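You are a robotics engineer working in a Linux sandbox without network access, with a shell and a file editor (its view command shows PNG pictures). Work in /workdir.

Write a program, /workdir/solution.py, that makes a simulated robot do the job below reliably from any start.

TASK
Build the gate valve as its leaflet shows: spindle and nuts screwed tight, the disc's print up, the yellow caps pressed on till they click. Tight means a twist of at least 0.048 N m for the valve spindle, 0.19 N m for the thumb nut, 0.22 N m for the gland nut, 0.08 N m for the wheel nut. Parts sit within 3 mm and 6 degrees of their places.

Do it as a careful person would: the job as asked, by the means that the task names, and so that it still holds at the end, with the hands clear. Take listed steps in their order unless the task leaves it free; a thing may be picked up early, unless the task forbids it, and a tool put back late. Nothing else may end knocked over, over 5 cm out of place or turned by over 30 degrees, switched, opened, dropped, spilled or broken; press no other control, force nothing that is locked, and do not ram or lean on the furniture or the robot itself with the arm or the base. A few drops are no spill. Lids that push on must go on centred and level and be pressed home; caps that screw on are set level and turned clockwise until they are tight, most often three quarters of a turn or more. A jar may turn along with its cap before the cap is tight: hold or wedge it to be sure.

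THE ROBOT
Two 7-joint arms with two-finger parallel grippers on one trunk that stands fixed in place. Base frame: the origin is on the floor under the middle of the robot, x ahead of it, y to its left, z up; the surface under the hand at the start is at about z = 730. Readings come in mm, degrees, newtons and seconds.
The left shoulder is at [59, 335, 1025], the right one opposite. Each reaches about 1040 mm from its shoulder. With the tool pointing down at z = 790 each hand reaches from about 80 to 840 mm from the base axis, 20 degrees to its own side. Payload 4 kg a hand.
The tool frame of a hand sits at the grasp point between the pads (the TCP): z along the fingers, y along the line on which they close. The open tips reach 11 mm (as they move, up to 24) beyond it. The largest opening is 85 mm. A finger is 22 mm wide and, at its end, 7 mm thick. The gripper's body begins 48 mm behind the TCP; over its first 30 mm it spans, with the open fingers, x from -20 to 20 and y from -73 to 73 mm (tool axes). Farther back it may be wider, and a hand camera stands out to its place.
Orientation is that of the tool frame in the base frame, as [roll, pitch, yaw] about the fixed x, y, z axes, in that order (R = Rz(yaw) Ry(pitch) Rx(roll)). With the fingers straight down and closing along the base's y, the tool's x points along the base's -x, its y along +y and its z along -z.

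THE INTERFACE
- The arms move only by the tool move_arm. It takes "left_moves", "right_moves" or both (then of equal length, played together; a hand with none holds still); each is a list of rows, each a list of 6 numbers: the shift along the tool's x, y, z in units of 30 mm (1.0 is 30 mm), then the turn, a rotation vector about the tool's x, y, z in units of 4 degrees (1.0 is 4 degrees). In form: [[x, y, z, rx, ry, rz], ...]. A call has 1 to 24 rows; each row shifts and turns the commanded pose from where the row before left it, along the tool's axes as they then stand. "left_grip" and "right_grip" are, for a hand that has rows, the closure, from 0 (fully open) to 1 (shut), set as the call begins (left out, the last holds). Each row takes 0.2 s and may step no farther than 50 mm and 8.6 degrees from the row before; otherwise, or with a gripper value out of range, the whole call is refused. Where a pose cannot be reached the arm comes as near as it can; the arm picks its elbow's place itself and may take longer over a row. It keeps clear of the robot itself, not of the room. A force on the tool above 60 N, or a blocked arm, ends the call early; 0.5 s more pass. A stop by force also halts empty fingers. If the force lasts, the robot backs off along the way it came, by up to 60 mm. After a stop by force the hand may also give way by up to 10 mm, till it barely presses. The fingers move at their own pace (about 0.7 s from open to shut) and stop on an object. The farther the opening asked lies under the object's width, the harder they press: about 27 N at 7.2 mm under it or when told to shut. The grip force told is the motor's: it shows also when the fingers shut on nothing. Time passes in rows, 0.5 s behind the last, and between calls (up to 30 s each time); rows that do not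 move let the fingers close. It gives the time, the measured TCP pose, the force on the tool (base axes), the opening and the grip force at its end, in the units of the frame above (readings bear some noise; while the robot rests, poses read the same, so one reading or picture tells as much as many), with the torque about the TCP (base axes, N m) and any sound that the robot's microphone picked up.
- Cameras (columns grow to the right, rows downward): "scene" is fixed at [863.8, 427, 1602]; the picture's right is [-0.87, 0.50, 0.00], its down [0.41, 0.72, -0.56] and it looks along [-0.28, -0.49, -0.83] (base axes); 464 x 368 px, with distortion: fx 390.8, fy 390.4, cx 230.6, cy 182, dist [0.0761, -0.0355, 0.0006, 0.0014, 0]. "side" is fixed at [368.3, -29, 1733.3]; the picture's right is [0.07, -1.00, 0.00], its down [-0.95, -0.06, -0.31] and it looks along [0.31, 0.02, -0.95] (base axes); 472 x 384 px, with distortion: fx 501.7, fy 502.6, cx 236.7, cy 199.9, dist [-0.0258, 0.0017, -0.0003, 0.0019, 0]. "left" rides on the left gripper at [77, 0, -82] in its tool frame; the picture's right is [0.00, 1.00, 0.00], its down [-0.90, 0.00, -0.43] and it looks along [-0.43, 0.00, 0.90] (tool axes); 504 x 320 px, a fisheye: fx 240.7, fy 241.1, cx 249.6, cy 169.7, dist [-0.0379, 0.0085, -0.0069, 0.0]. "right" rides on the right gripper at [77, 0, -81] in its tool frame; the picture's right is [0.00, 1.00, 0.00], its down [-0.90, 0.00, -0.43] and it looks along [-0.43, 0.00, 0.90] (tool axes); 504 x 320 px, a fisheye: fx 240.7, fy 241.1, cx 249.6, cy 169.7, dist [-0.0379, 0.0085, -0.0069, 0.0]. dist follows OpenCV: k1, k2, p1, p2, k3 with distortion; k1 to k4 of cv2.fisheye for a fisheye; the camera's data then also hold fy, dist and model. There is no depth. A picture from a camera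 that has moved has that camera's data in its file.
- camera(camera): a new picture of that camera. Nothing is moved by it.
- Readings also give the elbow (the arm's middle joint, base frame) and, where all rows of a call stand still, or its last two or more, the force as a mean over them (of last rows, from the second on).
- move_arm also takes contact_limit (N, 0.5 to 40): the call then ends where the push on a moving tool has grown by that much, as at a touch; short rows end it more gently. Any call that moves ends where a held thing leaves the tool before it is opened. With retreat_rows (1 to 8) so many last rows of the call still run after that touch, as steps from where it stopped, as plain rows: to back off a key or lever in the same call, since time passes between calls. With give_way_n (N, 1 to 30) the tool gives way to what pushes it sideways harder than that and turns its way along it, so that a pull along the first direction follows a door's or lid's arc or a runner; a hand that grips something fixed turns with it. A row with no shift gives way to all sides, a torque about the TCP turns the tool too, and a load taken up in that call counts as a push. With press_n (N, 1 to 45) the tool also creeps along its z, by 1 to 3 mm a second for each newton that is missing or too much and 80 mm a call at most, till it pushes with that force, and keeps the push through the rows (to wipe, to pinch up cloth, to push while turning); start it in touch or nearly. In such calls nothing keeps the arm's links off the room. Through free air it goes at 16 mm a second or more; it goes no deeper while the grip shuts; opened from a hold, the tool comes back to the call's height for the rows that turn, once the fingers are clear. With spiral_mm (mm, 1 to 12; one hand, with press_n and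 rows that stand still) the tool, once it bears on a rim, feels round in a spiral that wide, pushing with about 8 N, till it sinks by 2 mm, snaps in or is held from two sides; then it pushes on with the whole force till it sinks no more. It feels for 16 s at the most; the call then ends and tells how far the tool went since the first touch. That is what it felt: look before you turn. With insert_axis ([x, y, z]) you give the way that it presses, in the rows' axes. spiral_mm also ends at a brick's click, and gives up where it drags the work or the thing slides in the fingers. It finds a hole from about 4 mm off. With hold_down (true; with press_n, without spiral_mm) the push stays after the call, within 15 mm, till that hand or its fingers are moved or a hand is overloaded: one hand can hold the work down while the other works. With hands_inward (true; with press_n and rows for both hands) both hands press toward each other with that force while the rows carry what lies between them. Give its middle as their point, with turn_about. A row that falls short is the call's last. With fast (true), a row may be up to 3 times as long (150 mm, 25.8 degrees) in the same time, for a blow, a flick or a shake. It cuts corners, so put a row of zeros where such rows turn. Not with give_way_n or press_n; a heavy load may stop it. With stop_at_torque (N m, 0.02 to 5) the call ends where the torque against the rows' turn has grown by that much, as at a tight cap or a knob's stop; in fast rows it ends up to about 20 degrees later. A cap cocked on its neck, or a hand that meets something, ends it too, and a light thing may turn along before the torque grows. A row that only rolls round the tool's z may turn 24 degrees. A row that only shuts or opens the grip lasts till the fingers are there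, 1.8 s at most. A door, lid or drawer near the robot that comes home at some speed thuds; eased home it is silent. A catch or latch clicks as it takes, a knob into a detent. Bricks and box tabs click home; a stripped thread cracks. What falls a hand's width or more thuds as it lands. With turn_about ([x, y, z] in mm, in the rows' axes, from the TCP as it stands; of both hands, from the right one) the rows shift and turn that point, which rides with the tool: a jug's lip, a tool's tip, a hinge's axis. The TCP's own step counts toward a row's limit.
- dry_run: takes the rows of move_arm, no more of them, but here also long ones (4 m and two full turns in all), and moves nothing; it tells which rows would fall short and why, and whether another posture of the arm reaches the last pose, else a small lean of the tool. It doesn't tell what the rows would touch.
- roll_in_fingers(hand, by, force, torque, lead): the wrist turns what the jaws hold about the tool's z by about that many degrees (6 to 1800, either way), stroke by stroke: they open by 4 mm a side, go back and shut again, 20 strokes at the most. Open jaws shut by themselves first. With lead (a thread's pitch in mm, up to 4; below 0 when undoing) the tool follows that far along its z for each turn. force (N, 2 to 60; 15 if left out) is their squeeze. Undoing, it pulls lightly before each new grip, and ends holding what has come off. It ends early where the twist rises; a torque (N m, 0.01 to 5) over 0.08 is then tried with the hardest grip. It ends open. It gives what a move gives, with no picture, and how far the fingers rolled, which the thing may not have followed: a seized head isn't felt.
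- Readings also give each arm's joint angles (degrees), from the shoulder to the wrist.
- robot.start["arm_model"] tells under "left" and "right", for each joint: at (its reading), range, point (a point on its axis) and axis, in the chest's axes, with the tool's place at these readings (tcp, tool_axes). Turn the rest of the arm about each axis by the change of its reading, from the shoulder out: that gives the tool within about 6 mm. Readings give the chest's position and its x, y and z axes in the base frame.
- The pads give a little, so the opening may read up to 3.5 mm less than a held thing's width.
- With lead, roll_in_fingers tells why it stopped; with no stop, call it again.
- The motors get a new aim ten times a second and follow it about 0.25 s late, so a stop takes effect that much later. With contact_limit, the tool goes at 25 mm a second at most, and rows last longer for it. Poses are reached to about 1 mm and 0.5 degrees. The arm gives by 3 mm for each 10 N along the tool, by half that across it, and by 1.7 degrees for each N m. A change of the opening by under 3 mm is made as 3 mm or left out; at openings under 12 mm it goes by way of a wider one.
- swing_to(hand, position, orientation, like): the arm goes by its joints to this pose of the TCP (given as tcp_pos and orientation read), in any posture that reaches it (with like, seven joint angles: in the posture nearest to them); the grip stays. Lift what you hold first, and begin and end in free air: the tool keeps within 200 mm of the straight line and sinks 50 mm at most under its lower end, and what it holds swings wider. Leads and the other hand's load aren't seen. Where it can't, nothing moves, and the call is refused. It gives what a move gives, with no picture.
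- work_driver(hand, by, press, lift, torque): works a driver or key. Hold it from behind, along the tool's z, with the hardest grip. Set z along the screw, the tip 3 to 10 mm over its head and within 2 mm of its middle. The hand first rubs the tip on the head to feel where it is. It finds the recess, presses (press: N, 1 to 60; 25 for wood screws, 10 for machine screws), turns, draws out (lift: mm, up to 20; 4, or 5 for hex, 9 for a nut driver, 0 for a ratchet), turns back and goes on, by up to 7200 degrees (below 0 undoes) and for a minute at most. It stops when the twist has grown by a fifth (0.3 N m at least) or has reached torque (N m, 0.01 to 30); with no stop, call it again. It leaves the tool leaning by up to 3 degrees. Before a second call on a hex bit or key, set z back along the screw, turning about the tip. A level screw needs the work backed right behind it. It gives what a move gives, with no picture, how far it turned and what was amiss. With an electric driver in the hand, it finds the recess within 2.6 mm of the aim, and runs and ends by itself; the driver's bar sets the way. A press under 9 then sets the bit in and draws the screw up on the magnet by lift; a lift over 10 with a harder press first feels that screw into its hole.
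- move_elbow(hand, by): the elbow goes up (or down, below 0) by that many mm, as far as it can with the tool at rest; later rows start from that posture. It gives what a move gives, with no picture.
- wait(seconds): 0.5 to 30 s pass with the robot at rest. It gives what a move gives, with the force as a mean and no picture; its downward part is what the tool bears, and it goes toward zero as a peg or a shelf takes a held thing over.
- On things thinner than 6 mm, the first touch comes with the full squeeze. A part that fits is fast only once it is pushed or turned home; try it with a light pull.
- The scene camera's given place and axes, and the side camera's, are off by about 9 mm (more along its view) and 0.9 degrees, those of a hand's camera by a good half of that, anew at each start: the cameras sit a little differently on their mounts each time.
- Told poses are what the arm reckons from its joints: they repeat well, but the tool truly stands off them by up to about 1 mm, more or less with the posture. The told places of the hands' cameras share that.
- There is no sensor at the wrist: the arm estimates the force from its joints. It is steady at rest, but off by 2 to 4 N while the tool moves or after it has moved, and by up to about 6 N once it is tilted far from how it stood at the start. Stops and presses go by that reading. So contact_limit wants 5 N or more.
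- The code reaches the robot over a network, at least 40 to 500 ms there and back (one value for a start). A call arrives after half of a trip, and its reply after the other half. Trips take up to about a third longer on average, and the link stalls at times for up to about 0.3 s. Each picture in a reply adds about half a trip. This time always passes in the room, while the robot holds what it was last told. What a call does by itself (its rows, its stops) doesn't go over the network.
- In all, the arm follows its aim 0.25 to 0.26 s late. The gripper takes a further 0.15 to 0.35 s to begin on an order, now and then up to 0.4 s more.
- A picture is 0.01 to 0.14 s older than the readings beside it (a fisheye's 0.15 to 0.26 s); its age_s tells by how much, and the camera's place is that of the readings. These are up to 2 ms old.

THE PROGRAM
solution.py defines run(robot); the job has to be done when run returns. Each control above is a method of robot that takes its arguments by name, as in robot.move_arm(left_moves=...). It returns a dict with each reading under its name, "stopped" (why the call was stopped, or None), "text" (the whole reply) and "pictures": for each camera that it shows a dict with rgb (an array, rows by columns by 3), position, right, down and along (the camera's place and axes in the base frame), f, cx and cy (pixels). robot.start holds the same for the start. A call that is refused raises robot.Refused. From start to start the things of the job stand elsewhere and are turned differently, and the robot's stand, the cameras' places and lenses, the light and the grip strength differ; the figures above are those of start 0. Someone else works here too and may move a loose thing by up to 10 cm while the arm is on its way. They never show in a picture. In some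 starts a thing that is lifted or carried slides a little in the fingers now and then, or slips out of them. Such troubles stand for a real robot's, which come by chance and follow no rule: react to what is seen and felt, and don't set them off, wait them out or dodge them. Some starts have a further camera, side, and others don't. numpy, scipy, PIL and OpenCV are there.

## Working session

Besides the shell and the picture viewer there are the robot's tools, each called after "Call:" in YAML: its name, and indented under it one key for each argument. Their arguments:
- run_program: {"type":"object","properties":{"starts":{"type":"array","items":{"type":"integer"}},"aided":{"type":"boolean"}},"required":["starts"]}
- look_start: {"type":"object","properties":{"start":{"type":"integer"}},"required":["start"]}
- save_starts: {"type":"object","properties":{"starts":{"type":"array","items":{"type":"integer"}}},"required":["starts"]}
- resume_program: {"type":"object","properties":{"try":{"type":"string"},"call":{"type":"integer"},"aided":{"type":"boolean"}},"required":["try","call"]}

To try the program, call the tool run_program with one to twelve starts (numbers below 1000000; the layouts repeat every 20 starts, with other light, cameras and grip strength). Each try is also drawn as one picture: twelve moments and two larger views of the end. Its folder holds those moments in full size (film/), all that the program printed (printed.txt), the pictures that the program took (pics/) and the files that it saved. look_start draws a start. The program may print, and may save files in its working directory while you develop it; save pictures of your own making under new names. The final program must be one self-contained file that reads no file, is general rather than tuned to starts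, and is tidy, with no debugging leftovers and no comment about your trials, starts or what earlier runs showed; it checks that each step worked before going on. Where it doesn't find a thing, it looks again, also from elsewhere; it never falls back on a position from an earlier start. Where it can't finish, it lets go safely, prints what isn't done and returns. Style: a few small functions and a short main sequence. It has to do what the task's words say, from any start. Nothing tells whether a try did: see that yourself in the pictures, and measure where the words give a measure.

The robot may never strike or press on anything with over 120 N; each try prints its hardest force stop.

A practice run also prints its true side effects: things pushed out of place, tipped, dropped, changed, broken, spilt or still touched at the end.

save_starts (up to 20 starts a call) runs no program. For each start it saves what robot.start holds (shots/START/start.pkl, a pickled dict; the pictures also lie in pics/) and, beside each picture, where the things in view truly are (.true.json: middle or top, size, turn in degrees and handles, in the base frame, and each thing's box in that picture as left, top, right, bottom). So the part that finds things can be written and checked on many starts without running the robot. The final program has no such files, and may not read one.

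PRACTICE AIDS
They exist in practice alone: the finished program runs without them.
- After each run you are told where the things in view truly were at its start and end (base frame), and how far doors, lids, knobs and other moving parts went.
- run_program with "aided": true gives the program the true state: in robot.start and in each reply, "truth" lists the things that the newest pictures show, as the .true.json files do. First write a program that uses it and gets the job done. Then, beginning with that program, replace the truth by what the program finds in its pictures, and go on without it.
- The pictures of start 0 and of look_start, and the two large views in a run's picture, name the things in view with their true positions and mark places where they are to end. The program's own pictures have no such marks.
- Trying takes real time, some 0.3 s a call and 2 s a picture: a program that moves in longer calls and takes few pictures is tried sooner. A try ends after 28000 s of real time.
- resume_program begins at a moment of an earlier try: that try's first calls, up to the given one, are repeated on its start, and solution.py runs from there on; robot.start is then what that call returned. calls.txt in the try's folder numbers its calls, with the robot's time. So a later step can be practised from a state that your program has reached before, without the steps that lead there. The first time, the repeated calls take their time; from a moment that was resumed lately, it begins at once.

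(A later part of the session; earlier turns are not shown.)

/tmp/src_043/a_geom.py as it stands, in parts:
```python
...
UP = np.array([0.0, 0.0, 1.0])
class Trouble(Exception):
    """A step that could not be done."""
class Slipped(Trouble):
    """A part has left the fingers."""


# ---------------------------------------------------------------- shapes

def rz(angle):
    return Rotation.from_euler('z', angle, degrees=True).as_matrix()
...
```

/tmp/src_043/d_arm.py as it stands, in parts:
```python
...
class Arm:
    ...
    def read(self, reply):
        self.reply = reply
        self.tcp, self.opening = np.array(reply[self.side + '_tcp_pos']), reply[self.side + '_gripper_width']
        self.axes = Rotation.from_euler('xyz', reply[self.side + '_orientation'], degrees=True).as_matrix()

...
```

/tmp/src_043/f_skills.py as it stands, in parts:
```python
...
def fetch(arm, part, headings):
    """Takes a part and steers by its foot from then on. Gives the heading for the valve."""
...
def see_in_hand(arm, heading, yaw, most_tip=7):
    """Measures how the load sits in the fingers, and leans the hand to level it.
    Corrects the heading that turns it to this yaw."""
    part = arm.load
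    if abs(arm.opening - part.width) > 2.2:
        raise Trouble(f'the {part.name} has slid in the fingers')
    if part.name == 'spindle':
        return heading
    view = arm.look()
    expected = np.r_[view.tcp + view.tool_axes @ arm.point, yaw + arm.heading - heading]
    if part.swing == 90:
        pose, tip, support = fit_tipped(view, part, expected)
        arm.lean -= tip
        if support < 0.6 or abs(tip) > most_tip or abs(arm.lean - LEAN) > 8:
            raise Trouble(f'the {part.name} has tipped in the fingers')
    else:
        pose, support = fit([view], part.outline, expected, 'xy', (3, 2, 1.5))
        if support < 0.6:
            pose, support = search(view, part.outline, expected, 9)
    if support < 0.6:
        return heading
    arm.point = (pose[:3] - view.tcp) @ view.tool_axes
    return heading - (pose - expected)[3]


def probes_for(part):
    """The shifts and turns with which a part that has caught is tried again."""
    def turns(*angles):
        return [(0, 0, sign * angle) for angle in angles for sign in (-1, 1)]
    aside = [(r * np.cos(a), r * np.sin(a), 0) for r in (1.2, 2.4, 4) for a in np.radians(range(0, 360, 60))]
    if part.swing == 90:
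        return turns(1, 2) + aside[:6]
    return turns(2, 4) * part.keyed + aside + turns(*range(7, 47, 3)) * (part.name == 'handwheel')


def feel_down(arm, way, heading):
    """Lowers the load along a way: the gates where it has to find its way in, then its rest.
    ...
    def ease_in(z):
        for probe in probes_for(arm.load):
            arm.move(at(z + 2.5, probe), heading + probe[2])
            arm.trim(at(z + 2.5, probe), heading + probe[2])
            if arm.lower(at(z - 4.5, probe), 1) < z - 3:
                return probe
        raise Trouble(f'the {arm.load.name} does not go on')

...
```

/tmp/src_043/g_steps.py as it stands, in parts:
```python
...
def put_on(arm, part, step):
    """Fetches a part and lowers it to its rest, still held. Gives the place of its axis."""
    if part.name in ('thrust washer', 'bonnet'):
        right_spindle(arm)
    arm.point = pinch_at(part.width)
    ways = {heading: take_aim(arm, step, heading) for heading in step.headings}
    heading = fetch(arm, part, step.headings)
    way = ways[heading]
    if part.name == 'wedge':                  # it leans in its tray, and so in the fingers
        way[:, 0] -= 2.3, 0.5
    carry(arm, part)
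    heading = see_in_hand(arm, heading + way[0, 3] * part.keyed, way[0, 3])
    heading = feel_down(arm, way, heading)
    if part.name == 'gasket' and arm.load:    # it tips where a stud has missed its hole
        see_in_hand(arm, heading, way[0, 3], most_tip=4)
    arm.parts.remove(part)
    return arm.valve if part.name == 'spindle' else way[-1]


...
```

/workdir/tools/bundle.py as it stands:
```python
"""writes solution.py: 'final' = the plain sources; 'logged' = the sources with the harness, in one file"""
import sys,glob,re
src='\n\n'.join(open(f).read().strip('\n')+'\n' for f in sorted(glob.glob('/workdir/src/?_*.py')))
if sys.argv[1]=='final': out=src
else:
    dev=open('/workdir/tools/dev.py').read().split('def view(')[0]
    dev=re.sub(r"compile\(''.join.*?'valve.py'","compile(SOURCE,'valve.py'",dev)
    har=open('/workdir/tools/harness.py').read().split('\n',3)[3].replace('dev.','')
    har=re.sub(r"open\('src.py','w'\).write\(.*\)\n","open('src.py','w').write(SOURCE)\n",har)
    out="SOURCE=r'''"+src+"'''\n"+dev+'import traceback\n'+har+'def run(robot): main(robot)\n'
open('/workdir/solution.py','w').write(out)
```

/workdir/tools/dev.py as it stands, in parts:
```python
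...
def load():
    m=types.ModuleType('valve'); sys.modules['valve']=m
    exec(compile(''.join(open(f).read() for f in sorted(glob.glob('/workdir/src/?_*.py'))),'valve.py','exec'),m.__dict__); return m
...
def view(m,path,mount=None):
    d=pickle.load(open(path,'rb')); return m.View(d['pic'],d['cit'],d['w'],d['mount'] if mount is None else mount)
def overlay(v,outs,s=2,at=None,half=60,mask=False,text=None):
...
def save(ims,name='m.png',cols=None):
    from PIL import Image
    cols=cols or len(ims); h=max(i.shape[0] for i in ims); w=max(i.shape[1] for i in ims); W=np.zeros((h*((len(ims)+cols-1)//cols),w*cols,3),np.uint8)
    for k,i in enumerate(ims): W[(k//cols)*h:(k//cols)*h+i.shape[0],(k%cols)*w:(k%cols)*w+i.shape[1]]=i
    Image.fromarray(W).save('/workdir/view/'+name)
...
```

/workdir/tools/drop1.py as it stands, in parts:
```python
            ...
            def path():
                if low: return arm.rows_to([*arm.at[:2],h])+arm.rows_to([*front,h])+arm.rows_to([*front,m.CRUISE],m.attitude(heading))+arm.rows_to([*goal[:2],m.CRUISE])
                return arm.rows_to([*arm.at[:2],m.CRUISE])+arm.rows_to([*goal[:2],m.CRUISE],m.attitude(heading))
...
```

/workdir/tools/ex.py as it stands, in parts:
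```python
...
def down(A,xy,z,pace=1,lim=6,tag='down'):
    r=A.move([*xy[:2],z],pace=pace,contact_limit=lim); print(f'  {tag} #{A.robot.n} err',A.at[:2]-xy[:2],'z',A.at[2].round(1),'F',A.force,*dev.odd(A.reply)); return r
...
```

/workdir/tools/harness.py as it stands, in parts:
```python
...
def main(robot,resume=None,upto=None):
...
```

View /workdir/view/m.png

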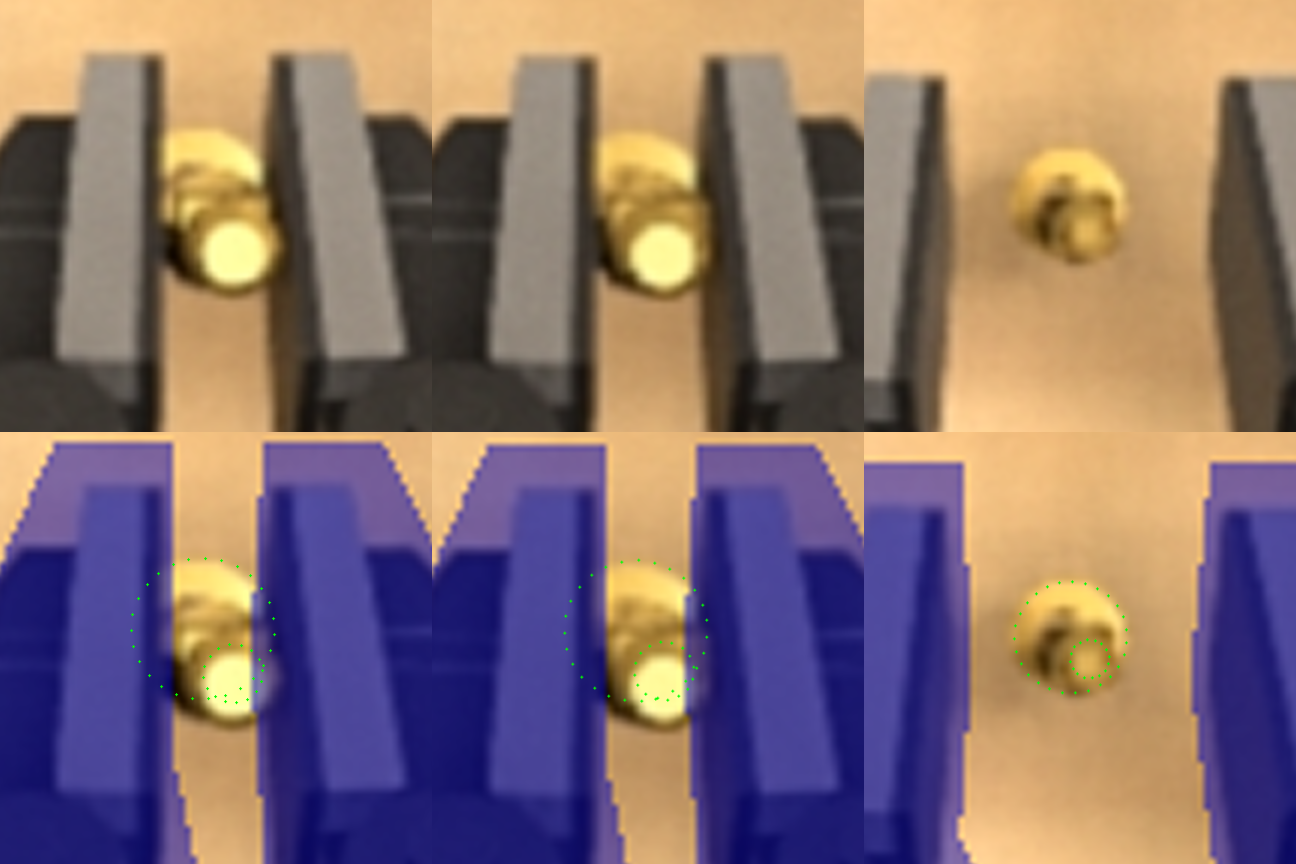

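```bash
cd /workdir; grep -n "==== 4 bonnet" -A32 runs/043_start80/trace.txt | cut -c1-150; grep -h "place bonnet\|place handwheel" -c runs/043_*/trace.txt; for d in runs/043_*; do echo $d $(grep -A3 "==== 4 bonnet" $d/trace.txt | head -0) $(grep "place bonnet" $d/trace.txt | cut -d' ' -f5- | tr '\n' ' '); done; for d in runs/043_*; do echo $d $(grep "place handwheel" $d/trace.txt | cut -d' ' -f5- | tr '\n' ' '); done; cat tools/mock.py | head -40
```

```text
62:#239 t516 ==== 4 bonnet
63-#252 t542 search see_place v252 d[-0.67 -0.15  0.    0.  ] s0.92
64-#254 t544 bright_spot v254 d[0.8 0.4] c80
65-#258 t548 place bonnet [620.61  31.85 730.    13.97]
66-#263 t558 search approach v263 d[-7.37 -4.85  0.   -6.23] s0.13
67-#279 t588 PRINT the bonnet was not found standing within reach; trying again
68-#294 t619 search see_place v294 d[-0.43 -0.51  0.    0.  ] s0.89
69-#296 t620 bright_spot v296 d[0.8 0.6] c83
70-#300 t625 place bonnet [558.55  67.86 730.    13.27]
71-#305 t634 search approach v305 d[-0.23  0.05  0.    0.06] s0.84
72-#310 t641 fetch bonnet w25.5 h-14 point[-41.2    0.    64.77] later-27
73-#312 t642 fit_tipped v312 d[ 1.67 -1.59 -1.9  -0.38] tip1.9 s0.95
74-#316 t648 fit_tipped v316 d[ 2.58 -0.49  0.1  -2.03] tip2.9 s0.85
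75-#319 t653 lower descend z921.0 (+2.0) xy[0.71 0.3 ] F[ 1.   0.7 -3.6]
76-#320 t655 lower descend z901.3 (+0.8) xy[1.11 0.  ] F[ 0.7  0.8 -3.1]
77-#321 t655 fit_tipped v321 d[-0.29 -0.29 -0.5   0.34] tip0.4 s0.86
78-#324 t661 lower descend z894.6 (+2.1) xy[ 0.4  -0.35] F[ 0.4  0.6 -3.8]
79-#327 t665 lower ease_in z890.3 (+0.3) xy[-0.47 -0.44] F[ 0.5  0.4 -4.7]
80-#328 t666 lower descend z893.8 (+1.3) xy[-0.38 -0.33] F[ 0.3  0.8 -4.8]
81-#329 t670 lower descend z849.6 (+0.6) xy[-1.33 -0.26] F[ 0.6  1.4 -4.7]
82-#330 t670 fit_tipped v330 d[ 0.43  0.26  0.46 -1.43] tip0.1 s0.88
83-#333 t674 lower descend z841.2 (+0.2) xy[-1.11  0.29] F[ 1.1  0.9 -4.6]
84-#334 t677 lower descend z810.6 (+2.1) xy[-0.33  0.35] F[ 0.3  2.  -1.7]
85-#337 t680 search check_seat v337 d[-0.12 -0.44  0.   -0.  ] s0.87
86-#337 t680 ==== 5 washer 1
87-#344 t697 search see_place v344 d[ 0.13 -1.18  0.    0.  ] s0.78
88-#344 t697 bright_spot v344 d[-0.6  0.8] c101
89-#344 t697 place washer 1 [ 691.25 -256.76  756.    -20.36]
90-#349 t707 search approach v349 d[-0.83 -0.16  0.    0.  ] s1.00
91-#354 t714 fetch washer 1 w17.7 h20 point[-5.97  0.   20.86] later-18
92-#356 t716 fit v356 d[-0.21 -0.06  0.    0.  ] s0.72
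93-#360 t723 fit v360 d[0.22 0.19 0.   0.  ] s1.00
94-#363 t727 lower descend z841.2 (+0.2) xy[-0.13  0.21] F[ 0.6 -0.5  0.7]
0
2
3
2
2
2
2
2
2
2
2
2
runs/043_start78
runs/043_start79 [639.28 73.13 730. 4.53]
runs/043_start80 [620.61 31.85 730. 13.97] [558.55 67.86 730. 13.27]
runs/043_start81 [590.72 30.56 730. -12.68]
runs/043_start82 [590.51 17.62 730. 10.76]
runs/043_start83 [614.95 26.37 730. 2.3 ]
runs/043_start84 [590.69 39.35 730. -5.05]
runs/043_start85 [596.07 25.75 730. 0.13]
runs/043_start86 [586.53 14.35 730. 10.83]
runs/043_start87 [567.55 44.45 730. 11.54]
runs/043_start88 [567.41 19.2 730. -2.33]
runs/043_start89 [572.9 23.63 730. 30.53]
runs/043_start78
runs/043_start79 [577.47 -90.31 730. 14.35]
runs/043_start80 [ 609.78 -122.49 730. -18.71]
runs/043_start81 [554.8 -97.46 730. 10.82]
runs/043_start82 [ 578.91 -124.7 730. -5.93]
runs/043_start83 [ 564.36 -108.18 730. 22.53]
runs/043_start84 [ 608.54 -159.25 730. 3.38]
runs/043_start85 [ 591.47 -112.23 730. -31.47]
runs/043_start86 [ 620.54 -120.31 730. -28.33]
runs/043_start87 [574.92 -91.48 730. -9.7 ]
runs/043_start88 [ 566.93 -111.75 730. 16.06]
runs/043_start89 [ 609.36 -111.65 730. 17.83]
"""kinematic stand-in for the robot, to catch plain mistakes and to count the time"""
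import sys; sys.path.insert(0,'/workdir/tools')
import dev,pickle,numpy as np,types
from scipy.spatial.transform import Rotation as Ro
m=dev.load() if len(sys.argv)<2 else __import__('importlib').machinery.SourceFileLoader('s',sys.argv[1]).load_module()
S=pickle.load(open('/workdir/shots/0/start.pkl','rb'))
class Mock:
    class Refused(Exception): pass
    def __init__(s):
        s.start=S; s.t=0; s.n=0; s.p={h:np.array(S[h+'_tcp_pos']) for h in('left','right')}; s.R={h:Ro.from_euler('xyz',S[h+'_orientation'],degrees=True).as_matrix() for h in s.p}; s.w={h:85. for h in s.p}; s.width=10; s.pics=0
    def rep(s):
        s.n+=1; r={'stopped':None,'text':'heard: snap','pictures':S['pictures']}
        for h in s.p: r[h+'_tcp_pos']=s.p[h].tolist(); r[h+'_orientation']=Ro.from_matrix(s.R[h]).as_euler('xyz',degrees=True).tolist(); r[h+'_gripper_width']=s.w[h]; r[h+'_force']=[0,0,0]
        return r
    def move_arm(s,**k):
        h='left' if 'left_moves' in k else 'right'; rows=k[h+'_moves']; assert 1<=len(rows)<=24
        import json; json.dumps(k)
        for r in rows:
            d=np.array(r[:3])*30; a=np.array(r[3:])*4; assert np.linalg.norm(d)<=50*(3 if k.get('fast') else 1) and np.linalg.norm(a)<=8.6*(3 if k.get('fast') else 1),(d,a)
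            s.p[h]=s.p[h]+s.R[h]@d; s.R[h]=s.R[h]@Ro.from_rotvec(a,degrees=True).as_matrix(); s.t+=max(.2,np.linalg.norm(d)/25 if 'contact_limit' in k else 0)
        s.t+=.8
        if h+'_grip' in k:
            s.w[h]=85*(1-k[h+'_grip'])
            if s.w[h]==0: s.w[h]=10 if sys._getframe(3).f_code.co_name=='right_spindle' else s.width
        return s.rep()
    def swing_to(s,hand,position,orientation,like): s.p[hand]=np.array(position); s.R[hand]=Ro.from_euler('xyz',orientation,degrees=True).as_matrix(); s.t+=1.2; return s.rep()
    def camera(s,camera): s.pics+=1; s.t+=.4; return s.rep()
r=Mock()
def look(arm):
    r.camera(arm.side); v=m.View(S['pictures'][arm.side],arm.camera_in_tool,arm.opening,arm.mount); v.tcp,v.tool_axes=arm.tcp,arm.axes; return v
m.Arm.look=look
m.search=lambda v,o,p,*a,**k:(np.array(p,float),1.0); m.fit=lambda v,o,p,*a:(np.array(p,float),1.0); m.candidates=lambda v,o,p,*a:[(np.array(p,float),1.0)]; m.bright_spot=lambda v,p,*a:(np.array(p[:3],float),100)
m.fit_tipped=lambda v,part,p:(np.array(p,float),0.,1.)
m.View.strength=lambda s,o:1.0
def cal(arm,views,tray,valve): arm.tray,arm.valve=tray,valve; return True
m.calibrate=cal
do=m.do
def d(arms,step):
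    r.width=next(p for p in arms[step.side].parts if p.name==step.name).width; t=r.t; do(arms,step); print(step.name,round(r.t-t),end='; ')
m.do=d; m.run(r); print('\n',r.t,r.n,r.pics)
```

```bash
cd /workdir; cat > /tmp/a.py <<'E'
import sys,glob,pickle; sys.path.insert(0,'tools')
import dev,numpy as np
m=dev.load()
d=pickle.load(open('/tmp/drops.pkl','rb'))
ims=[]
for r in sorted(d,key=lambda r:r['name']):
    n=r['name'].rstrip(' 123')
    if r['tilt']>20 and r['v2'] and not (n in('washer','packing ring') and r['tilt']==180) and n not in ('wedge','bonnet','gasket','washer'):
        v=dev.view(m,f"{r['run']}/v{r['v2']:04d}.pkl")
        big=n in('spindle','handwheel')
        ims.append(dev.overlay(v,[],s=1 if big else 3,at=r['p'],half=99 if big else 33,text=f"{n} {r['tilt']}"))
dev.save(ims,cols=7); print(len(ims))
E
python3 /tmp/a.py; python3 - <<'E'
import json
for t in json.load(open('/workdir/shots/0/pics/000_side.true.json')) if __import__('os').path.exists('/workdir/shots/0/pics/000_side.true.json') else []: print(t if not isinstance(t,dict) else {k:t[k] for k in t if k in('name','size','centre')})
E
```

```text
30
time_s
things
```

View /workdir/view/m.png

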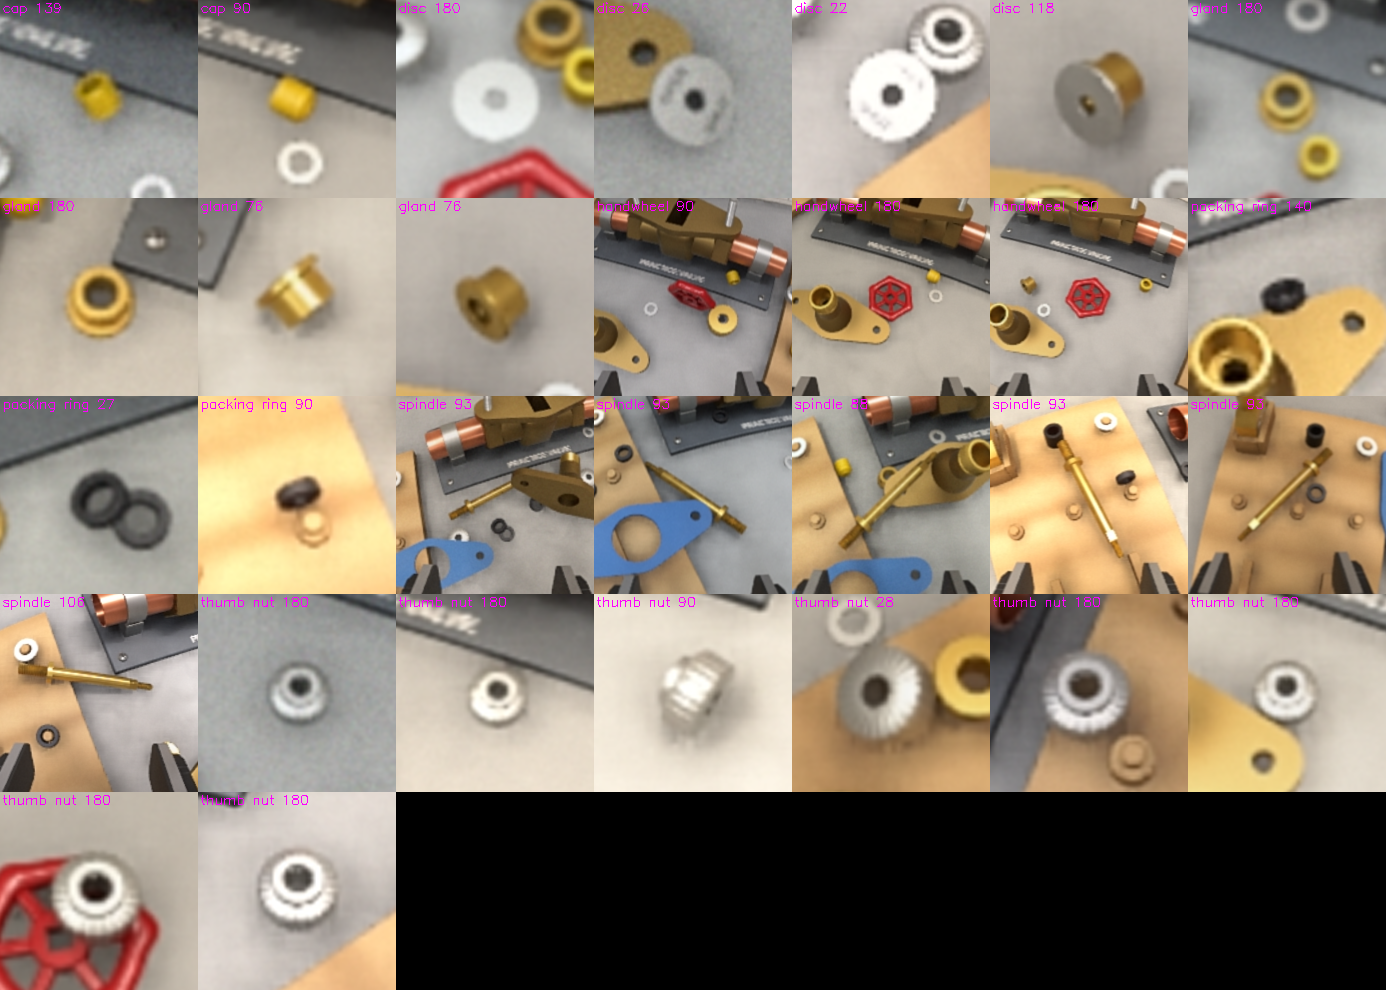

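```bash
cd /workdir; python3 - <<'E'
import re
def sub(f,a,b):
    s=open(f).read(); assert s.count(a)==1,(f,a,s.count(a)); open(f,'w').write(s.replace(a,b))
sub('src/a_geom.py','''    """A part has left the fingers."""
''','''    """A part has left the fingers."""


class Stuck(Trouble):
    """A part goes no farther down."""
''')
sub('src/f_skills.py',"for probe in probes_for(arm.load):","for probe in probes_for(arm.load) + [(0, 0, 0)]:")
sub('src/f_skills.py',"raise Trouble(f'the {arm.load.name} does not go on')","raise Stuck(f'the {arm.load.name} does not go on')")
sub('src/f_skills.py',"    return turns(2, 4) * part.keyed + aside + turns","    if part.name == 'spindle':\n        return aside[:12]\n    return turns(2, 4) * part.keyed + aside + turns")
sub('src/g_steps.py','''    heading = feel_down(arm, way, heading)
''','''    try:
        heading = feel_down(arm, way, heading)
    except Stuck:
        if part.name != 'spindle':            # the spindle is then in the wedge already, having slid down in the fingers
            raise
''')
E
cat > solution.py <<'E'
import sys; sys.path.insert(0,'/workdir/tools')
import dev,harness
load=dev.load
def patched():
    m=load(); fetch=m.fetch
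    def slid(arm,part,h):
        part.grip+=9; r=fetch(arm,part,h); part.grip-=9; arm.point=arm.point+9*m.UP@arm.axes; return r
    m.fetch=slid; return m
dev.load=patched
def run(robot): harness.main(robot,resume=('043_start78',1),upto=2)
E
```

```text
(no output)
```

Call:
resume_program:
  try: "043_start78"
  call: 68

```text
start 78: the program ran to its end; ended at 519 s after 160 calls; force stops 0; side effects: none; picture: runs/047_start78/film.png
truly, at the start (base frame, mm): gate wedge middle [769.0, 275.0, 785.0], turned -108.0 degrees; thrust washer middle [735.0, 167.0, 757.0], turned -108.0 degrees; bonnet gasket middle [601.0, 272.0, 758.0], turned -108.0 degrees; valve bonnet middle [599.0, 24.0, 762.0], turned -78.0 degrees; bonnet washer middle [718.0, -199.0, 757.0], turned -78.0 degrees; bonnet washer middle [664.0, -211.0, 757.0], turned -78.0 degrees; packing ring middle [697.0, 298.0, 757.0], turned -108.0 degrees; packing ring middle [680.0, 246.0, 757.0], turned -108.0 degrees; packing ring middle [663.0, 195.0, 757.0], turned -108.0 degrees; packing gland middle [610.0, -222.0, 754.0], turned -78.0 degrees; spare handwheel middle [576.0, -104.0, 734.0], turned -67.0 degrees; wheel disc middle [621.0, -275.0, 757.0], turned -78.0 degrees; valve spindle middle [752.0, 218.0, 807.0], turned -108.0 degrees; thumb nut middle [729.0, -252.0, 755.0], turned -78.0 degrees; stud cap middle [740.0, -305.0, 755.0], turned -78.0 degrees; thumb nut middle [675.0, -263.0, 755.0], turned -78.0 degrees
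truly, at the end (base frame, mm): gate wedge middle [740.0, -20.0, 787.0], turned -92.0 degrees; thrust washer middle [735.0, 167.0, 757.0], turned -108.0 degrees; bonnet gasket middle [601.0, 272.0, 758.0], turned -108.0 degrees; valve bonnet middle [599.0, 24.0, 762.0], turned -78.0 degrees; bonnet washer middle [718.0, -199.0, 757.0], turned -78.0 degrees; bonnet washer middle [664.0, -211.0, 757.0], turned -78.0 degrees; packing ring middle [697.0, 298.0, 757.0], turned -108.0 degrees; packing ring middle [680.0, 246.0, 757.0], turned -108.0 degrees; packing ring middle [663.0, 195.0, 757.0], turned -108.0 degrees; packing gland middle [610.0, -222.0, 754.0], turned -78.0 degrees; spare handwheel middle [576.0, -104.0, 734.0], turned -67.0 degrees; wheel disc middle [621.0, -275.0, 757.0], turned -78.0 degrees; valve spindle middle [740.0, -19.0, 865.0], turned -87.0 degrees; thumb nut middle [729.0, -252.0, 755.0], turned -78.0 degrees; stud cap middle [740.0, -305.0, 755.0], turned -78.0 degrees; thumb nut middle [675.0, -263.0, 755.0], turned -78.0 degrees
#83 the spindle has slid in the fingers; trying again
#106 the spindle has slid in the fingers; trying again
end #228 t519
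```

```bash
cd /workdir; cut -c1-150 runs/047_start78/trace.txt
```

```text
#68 t135 ==== 1 spindle
#72 t142 search see_place v72 d[-1.19 -0.31  0.    0.  ] s0.93
#72 t142 place spindle [752.11 218.38 748.   -18.18]
#77 t152 search approach v77 d[-0.72 -0.99  0.    0.  ] s0.77
#82 t161 fetch spindle w6.8 h-18 point[-56.56   0.02  85.72] later0
#83 t164 PRINT the spindle has slid in the fingers; trying again
#89 t182 lower put_back z771.2 (+24.2) xy[ 1.93 -0.42] F[3.9 0.9 0.3] STOP
#95 t190 search see_place v95 d[-0.99 -0.57  0.    0.  ] s0.96
#95 t190 place spindle [751.39 217.39 748.   -18.18]
#100 t199 search approach v100 d[-0.22  1.5   0.    0.  ] s0.86
#105 t209 fetch spindle w6.8 h-18 point[-57.83  -0.01  86.56] later0
#106 t211 PRINT the spindle has slid in the fingers; trying again
#112 t228 lower put_back z768.5 (+21.5) xy[-0.23 -0.02] F[2.5 0.  1. ] STOP
#118 t235 search see_place v118 d[-1.24 -0.6   0.    0.  ] s0.93
#118 t235 place spindle [751.17 218.89 748.   -18.18]
#123 t244 search approach v123 d[ 0.7  -0.21  0.    0.  ] s0.91
#128 t254 fetch spindle w9.9 h-18 point[-56.84   0.02  86.68] later0
#135 t267 lower descend z823.3 (+4.3) xy[0.58 0.22] F[1.2 0.2 7. ]
#138 t272 lower ease_in z823.2 (+4.4) xy[ 1.68 -0.74] F[2.1 0.5 2.4]
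#141 t276 lower ease_in z823.2 (+4.4) xy[ 2.16 -0.93] F[1.5 1.9 2.2]
#144 t280 lower ease_in z823.2 (+4.4) xy[ 0.78 -0.59] F[2.2 1.9 4.1]
#147 t284 lower ease_in z823.1 (+4.4) xy[1.2  0.22] F[2.9 1.9 4.4]
#150 t289 lower ease_in z823.4 (+4.6) xy[2.04 0.14] F[1.6 3.2 2.9]
#153 t293 lower ease_in z823.4 (+4.6) xy[1.04 0.12] F[0.4 2.5 2.6]
#156 t297 lower ease_in z823.3 (+4.6) xy[ 1.2  -0.22] F[1.9 1.5 1.6]
#159 t302 lower ease_in z823.5 (+4.7) xy[ 2.08 -1.23] F[2.8 1.1 3.4]
#162 t306 lower ease_in z823.4 (+4.7) xy[ 1.6  -0.88] F[3.1 0.4 1.6]
#165 t310 lower ease_in z823.2 (+4.4) xy[ 1.62 -0.5 ] F[1.  3.3 4.6]
#168 t315 lower ease_in z823.4 (+4.7) xy[ 1.8  -0.94] F[1.9 2.3 3.5]
#171 t319 lower ease_in z823.5 (+4.7) xy[ 1.68 -1.01] F[2.3 0.7 3.5]
#174 t323 lower ease_in z823.6 (+4.8) xy[ 1.38 -0.49] F[2.3 1.8 4.1]
#209 t450 lower touch z834.0 (+3.3) xy[0.92 0.58] F[2.5 1.5 5. ]
#210 t451 touch +0.0 
```

```bash
cd /workdir; python3 tools/mock.py | tail -2; python3 tools/bundle.py logged; python3 -c "import ast;ast.parse(open('solution.py').read())"; tail -5 solution.py
```

```text
wedge 43; spindle 172; gasket 41; thrust washer 53; bonnet 73; washer 1 45; washer 2 39; thumb nut 1 270; thumb nut 2 270; cap 1 52; cap 2 49; packing ring 1 51; packing ring 2 45; packing ring 3 46; gland 45; gland nut 204; handwheel 52; disc 37; wheel nut 253; 
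 1916.0000000001673 971 103
            for a in arms.values():
                if not a.parked: m.put_back(a); a.park()
    except Exception: traceback.print_exc(file=sys.stdout)
    print(f'end #{robot.n} t{robot.t:.0f}')
def run(robot): main(robot)
```

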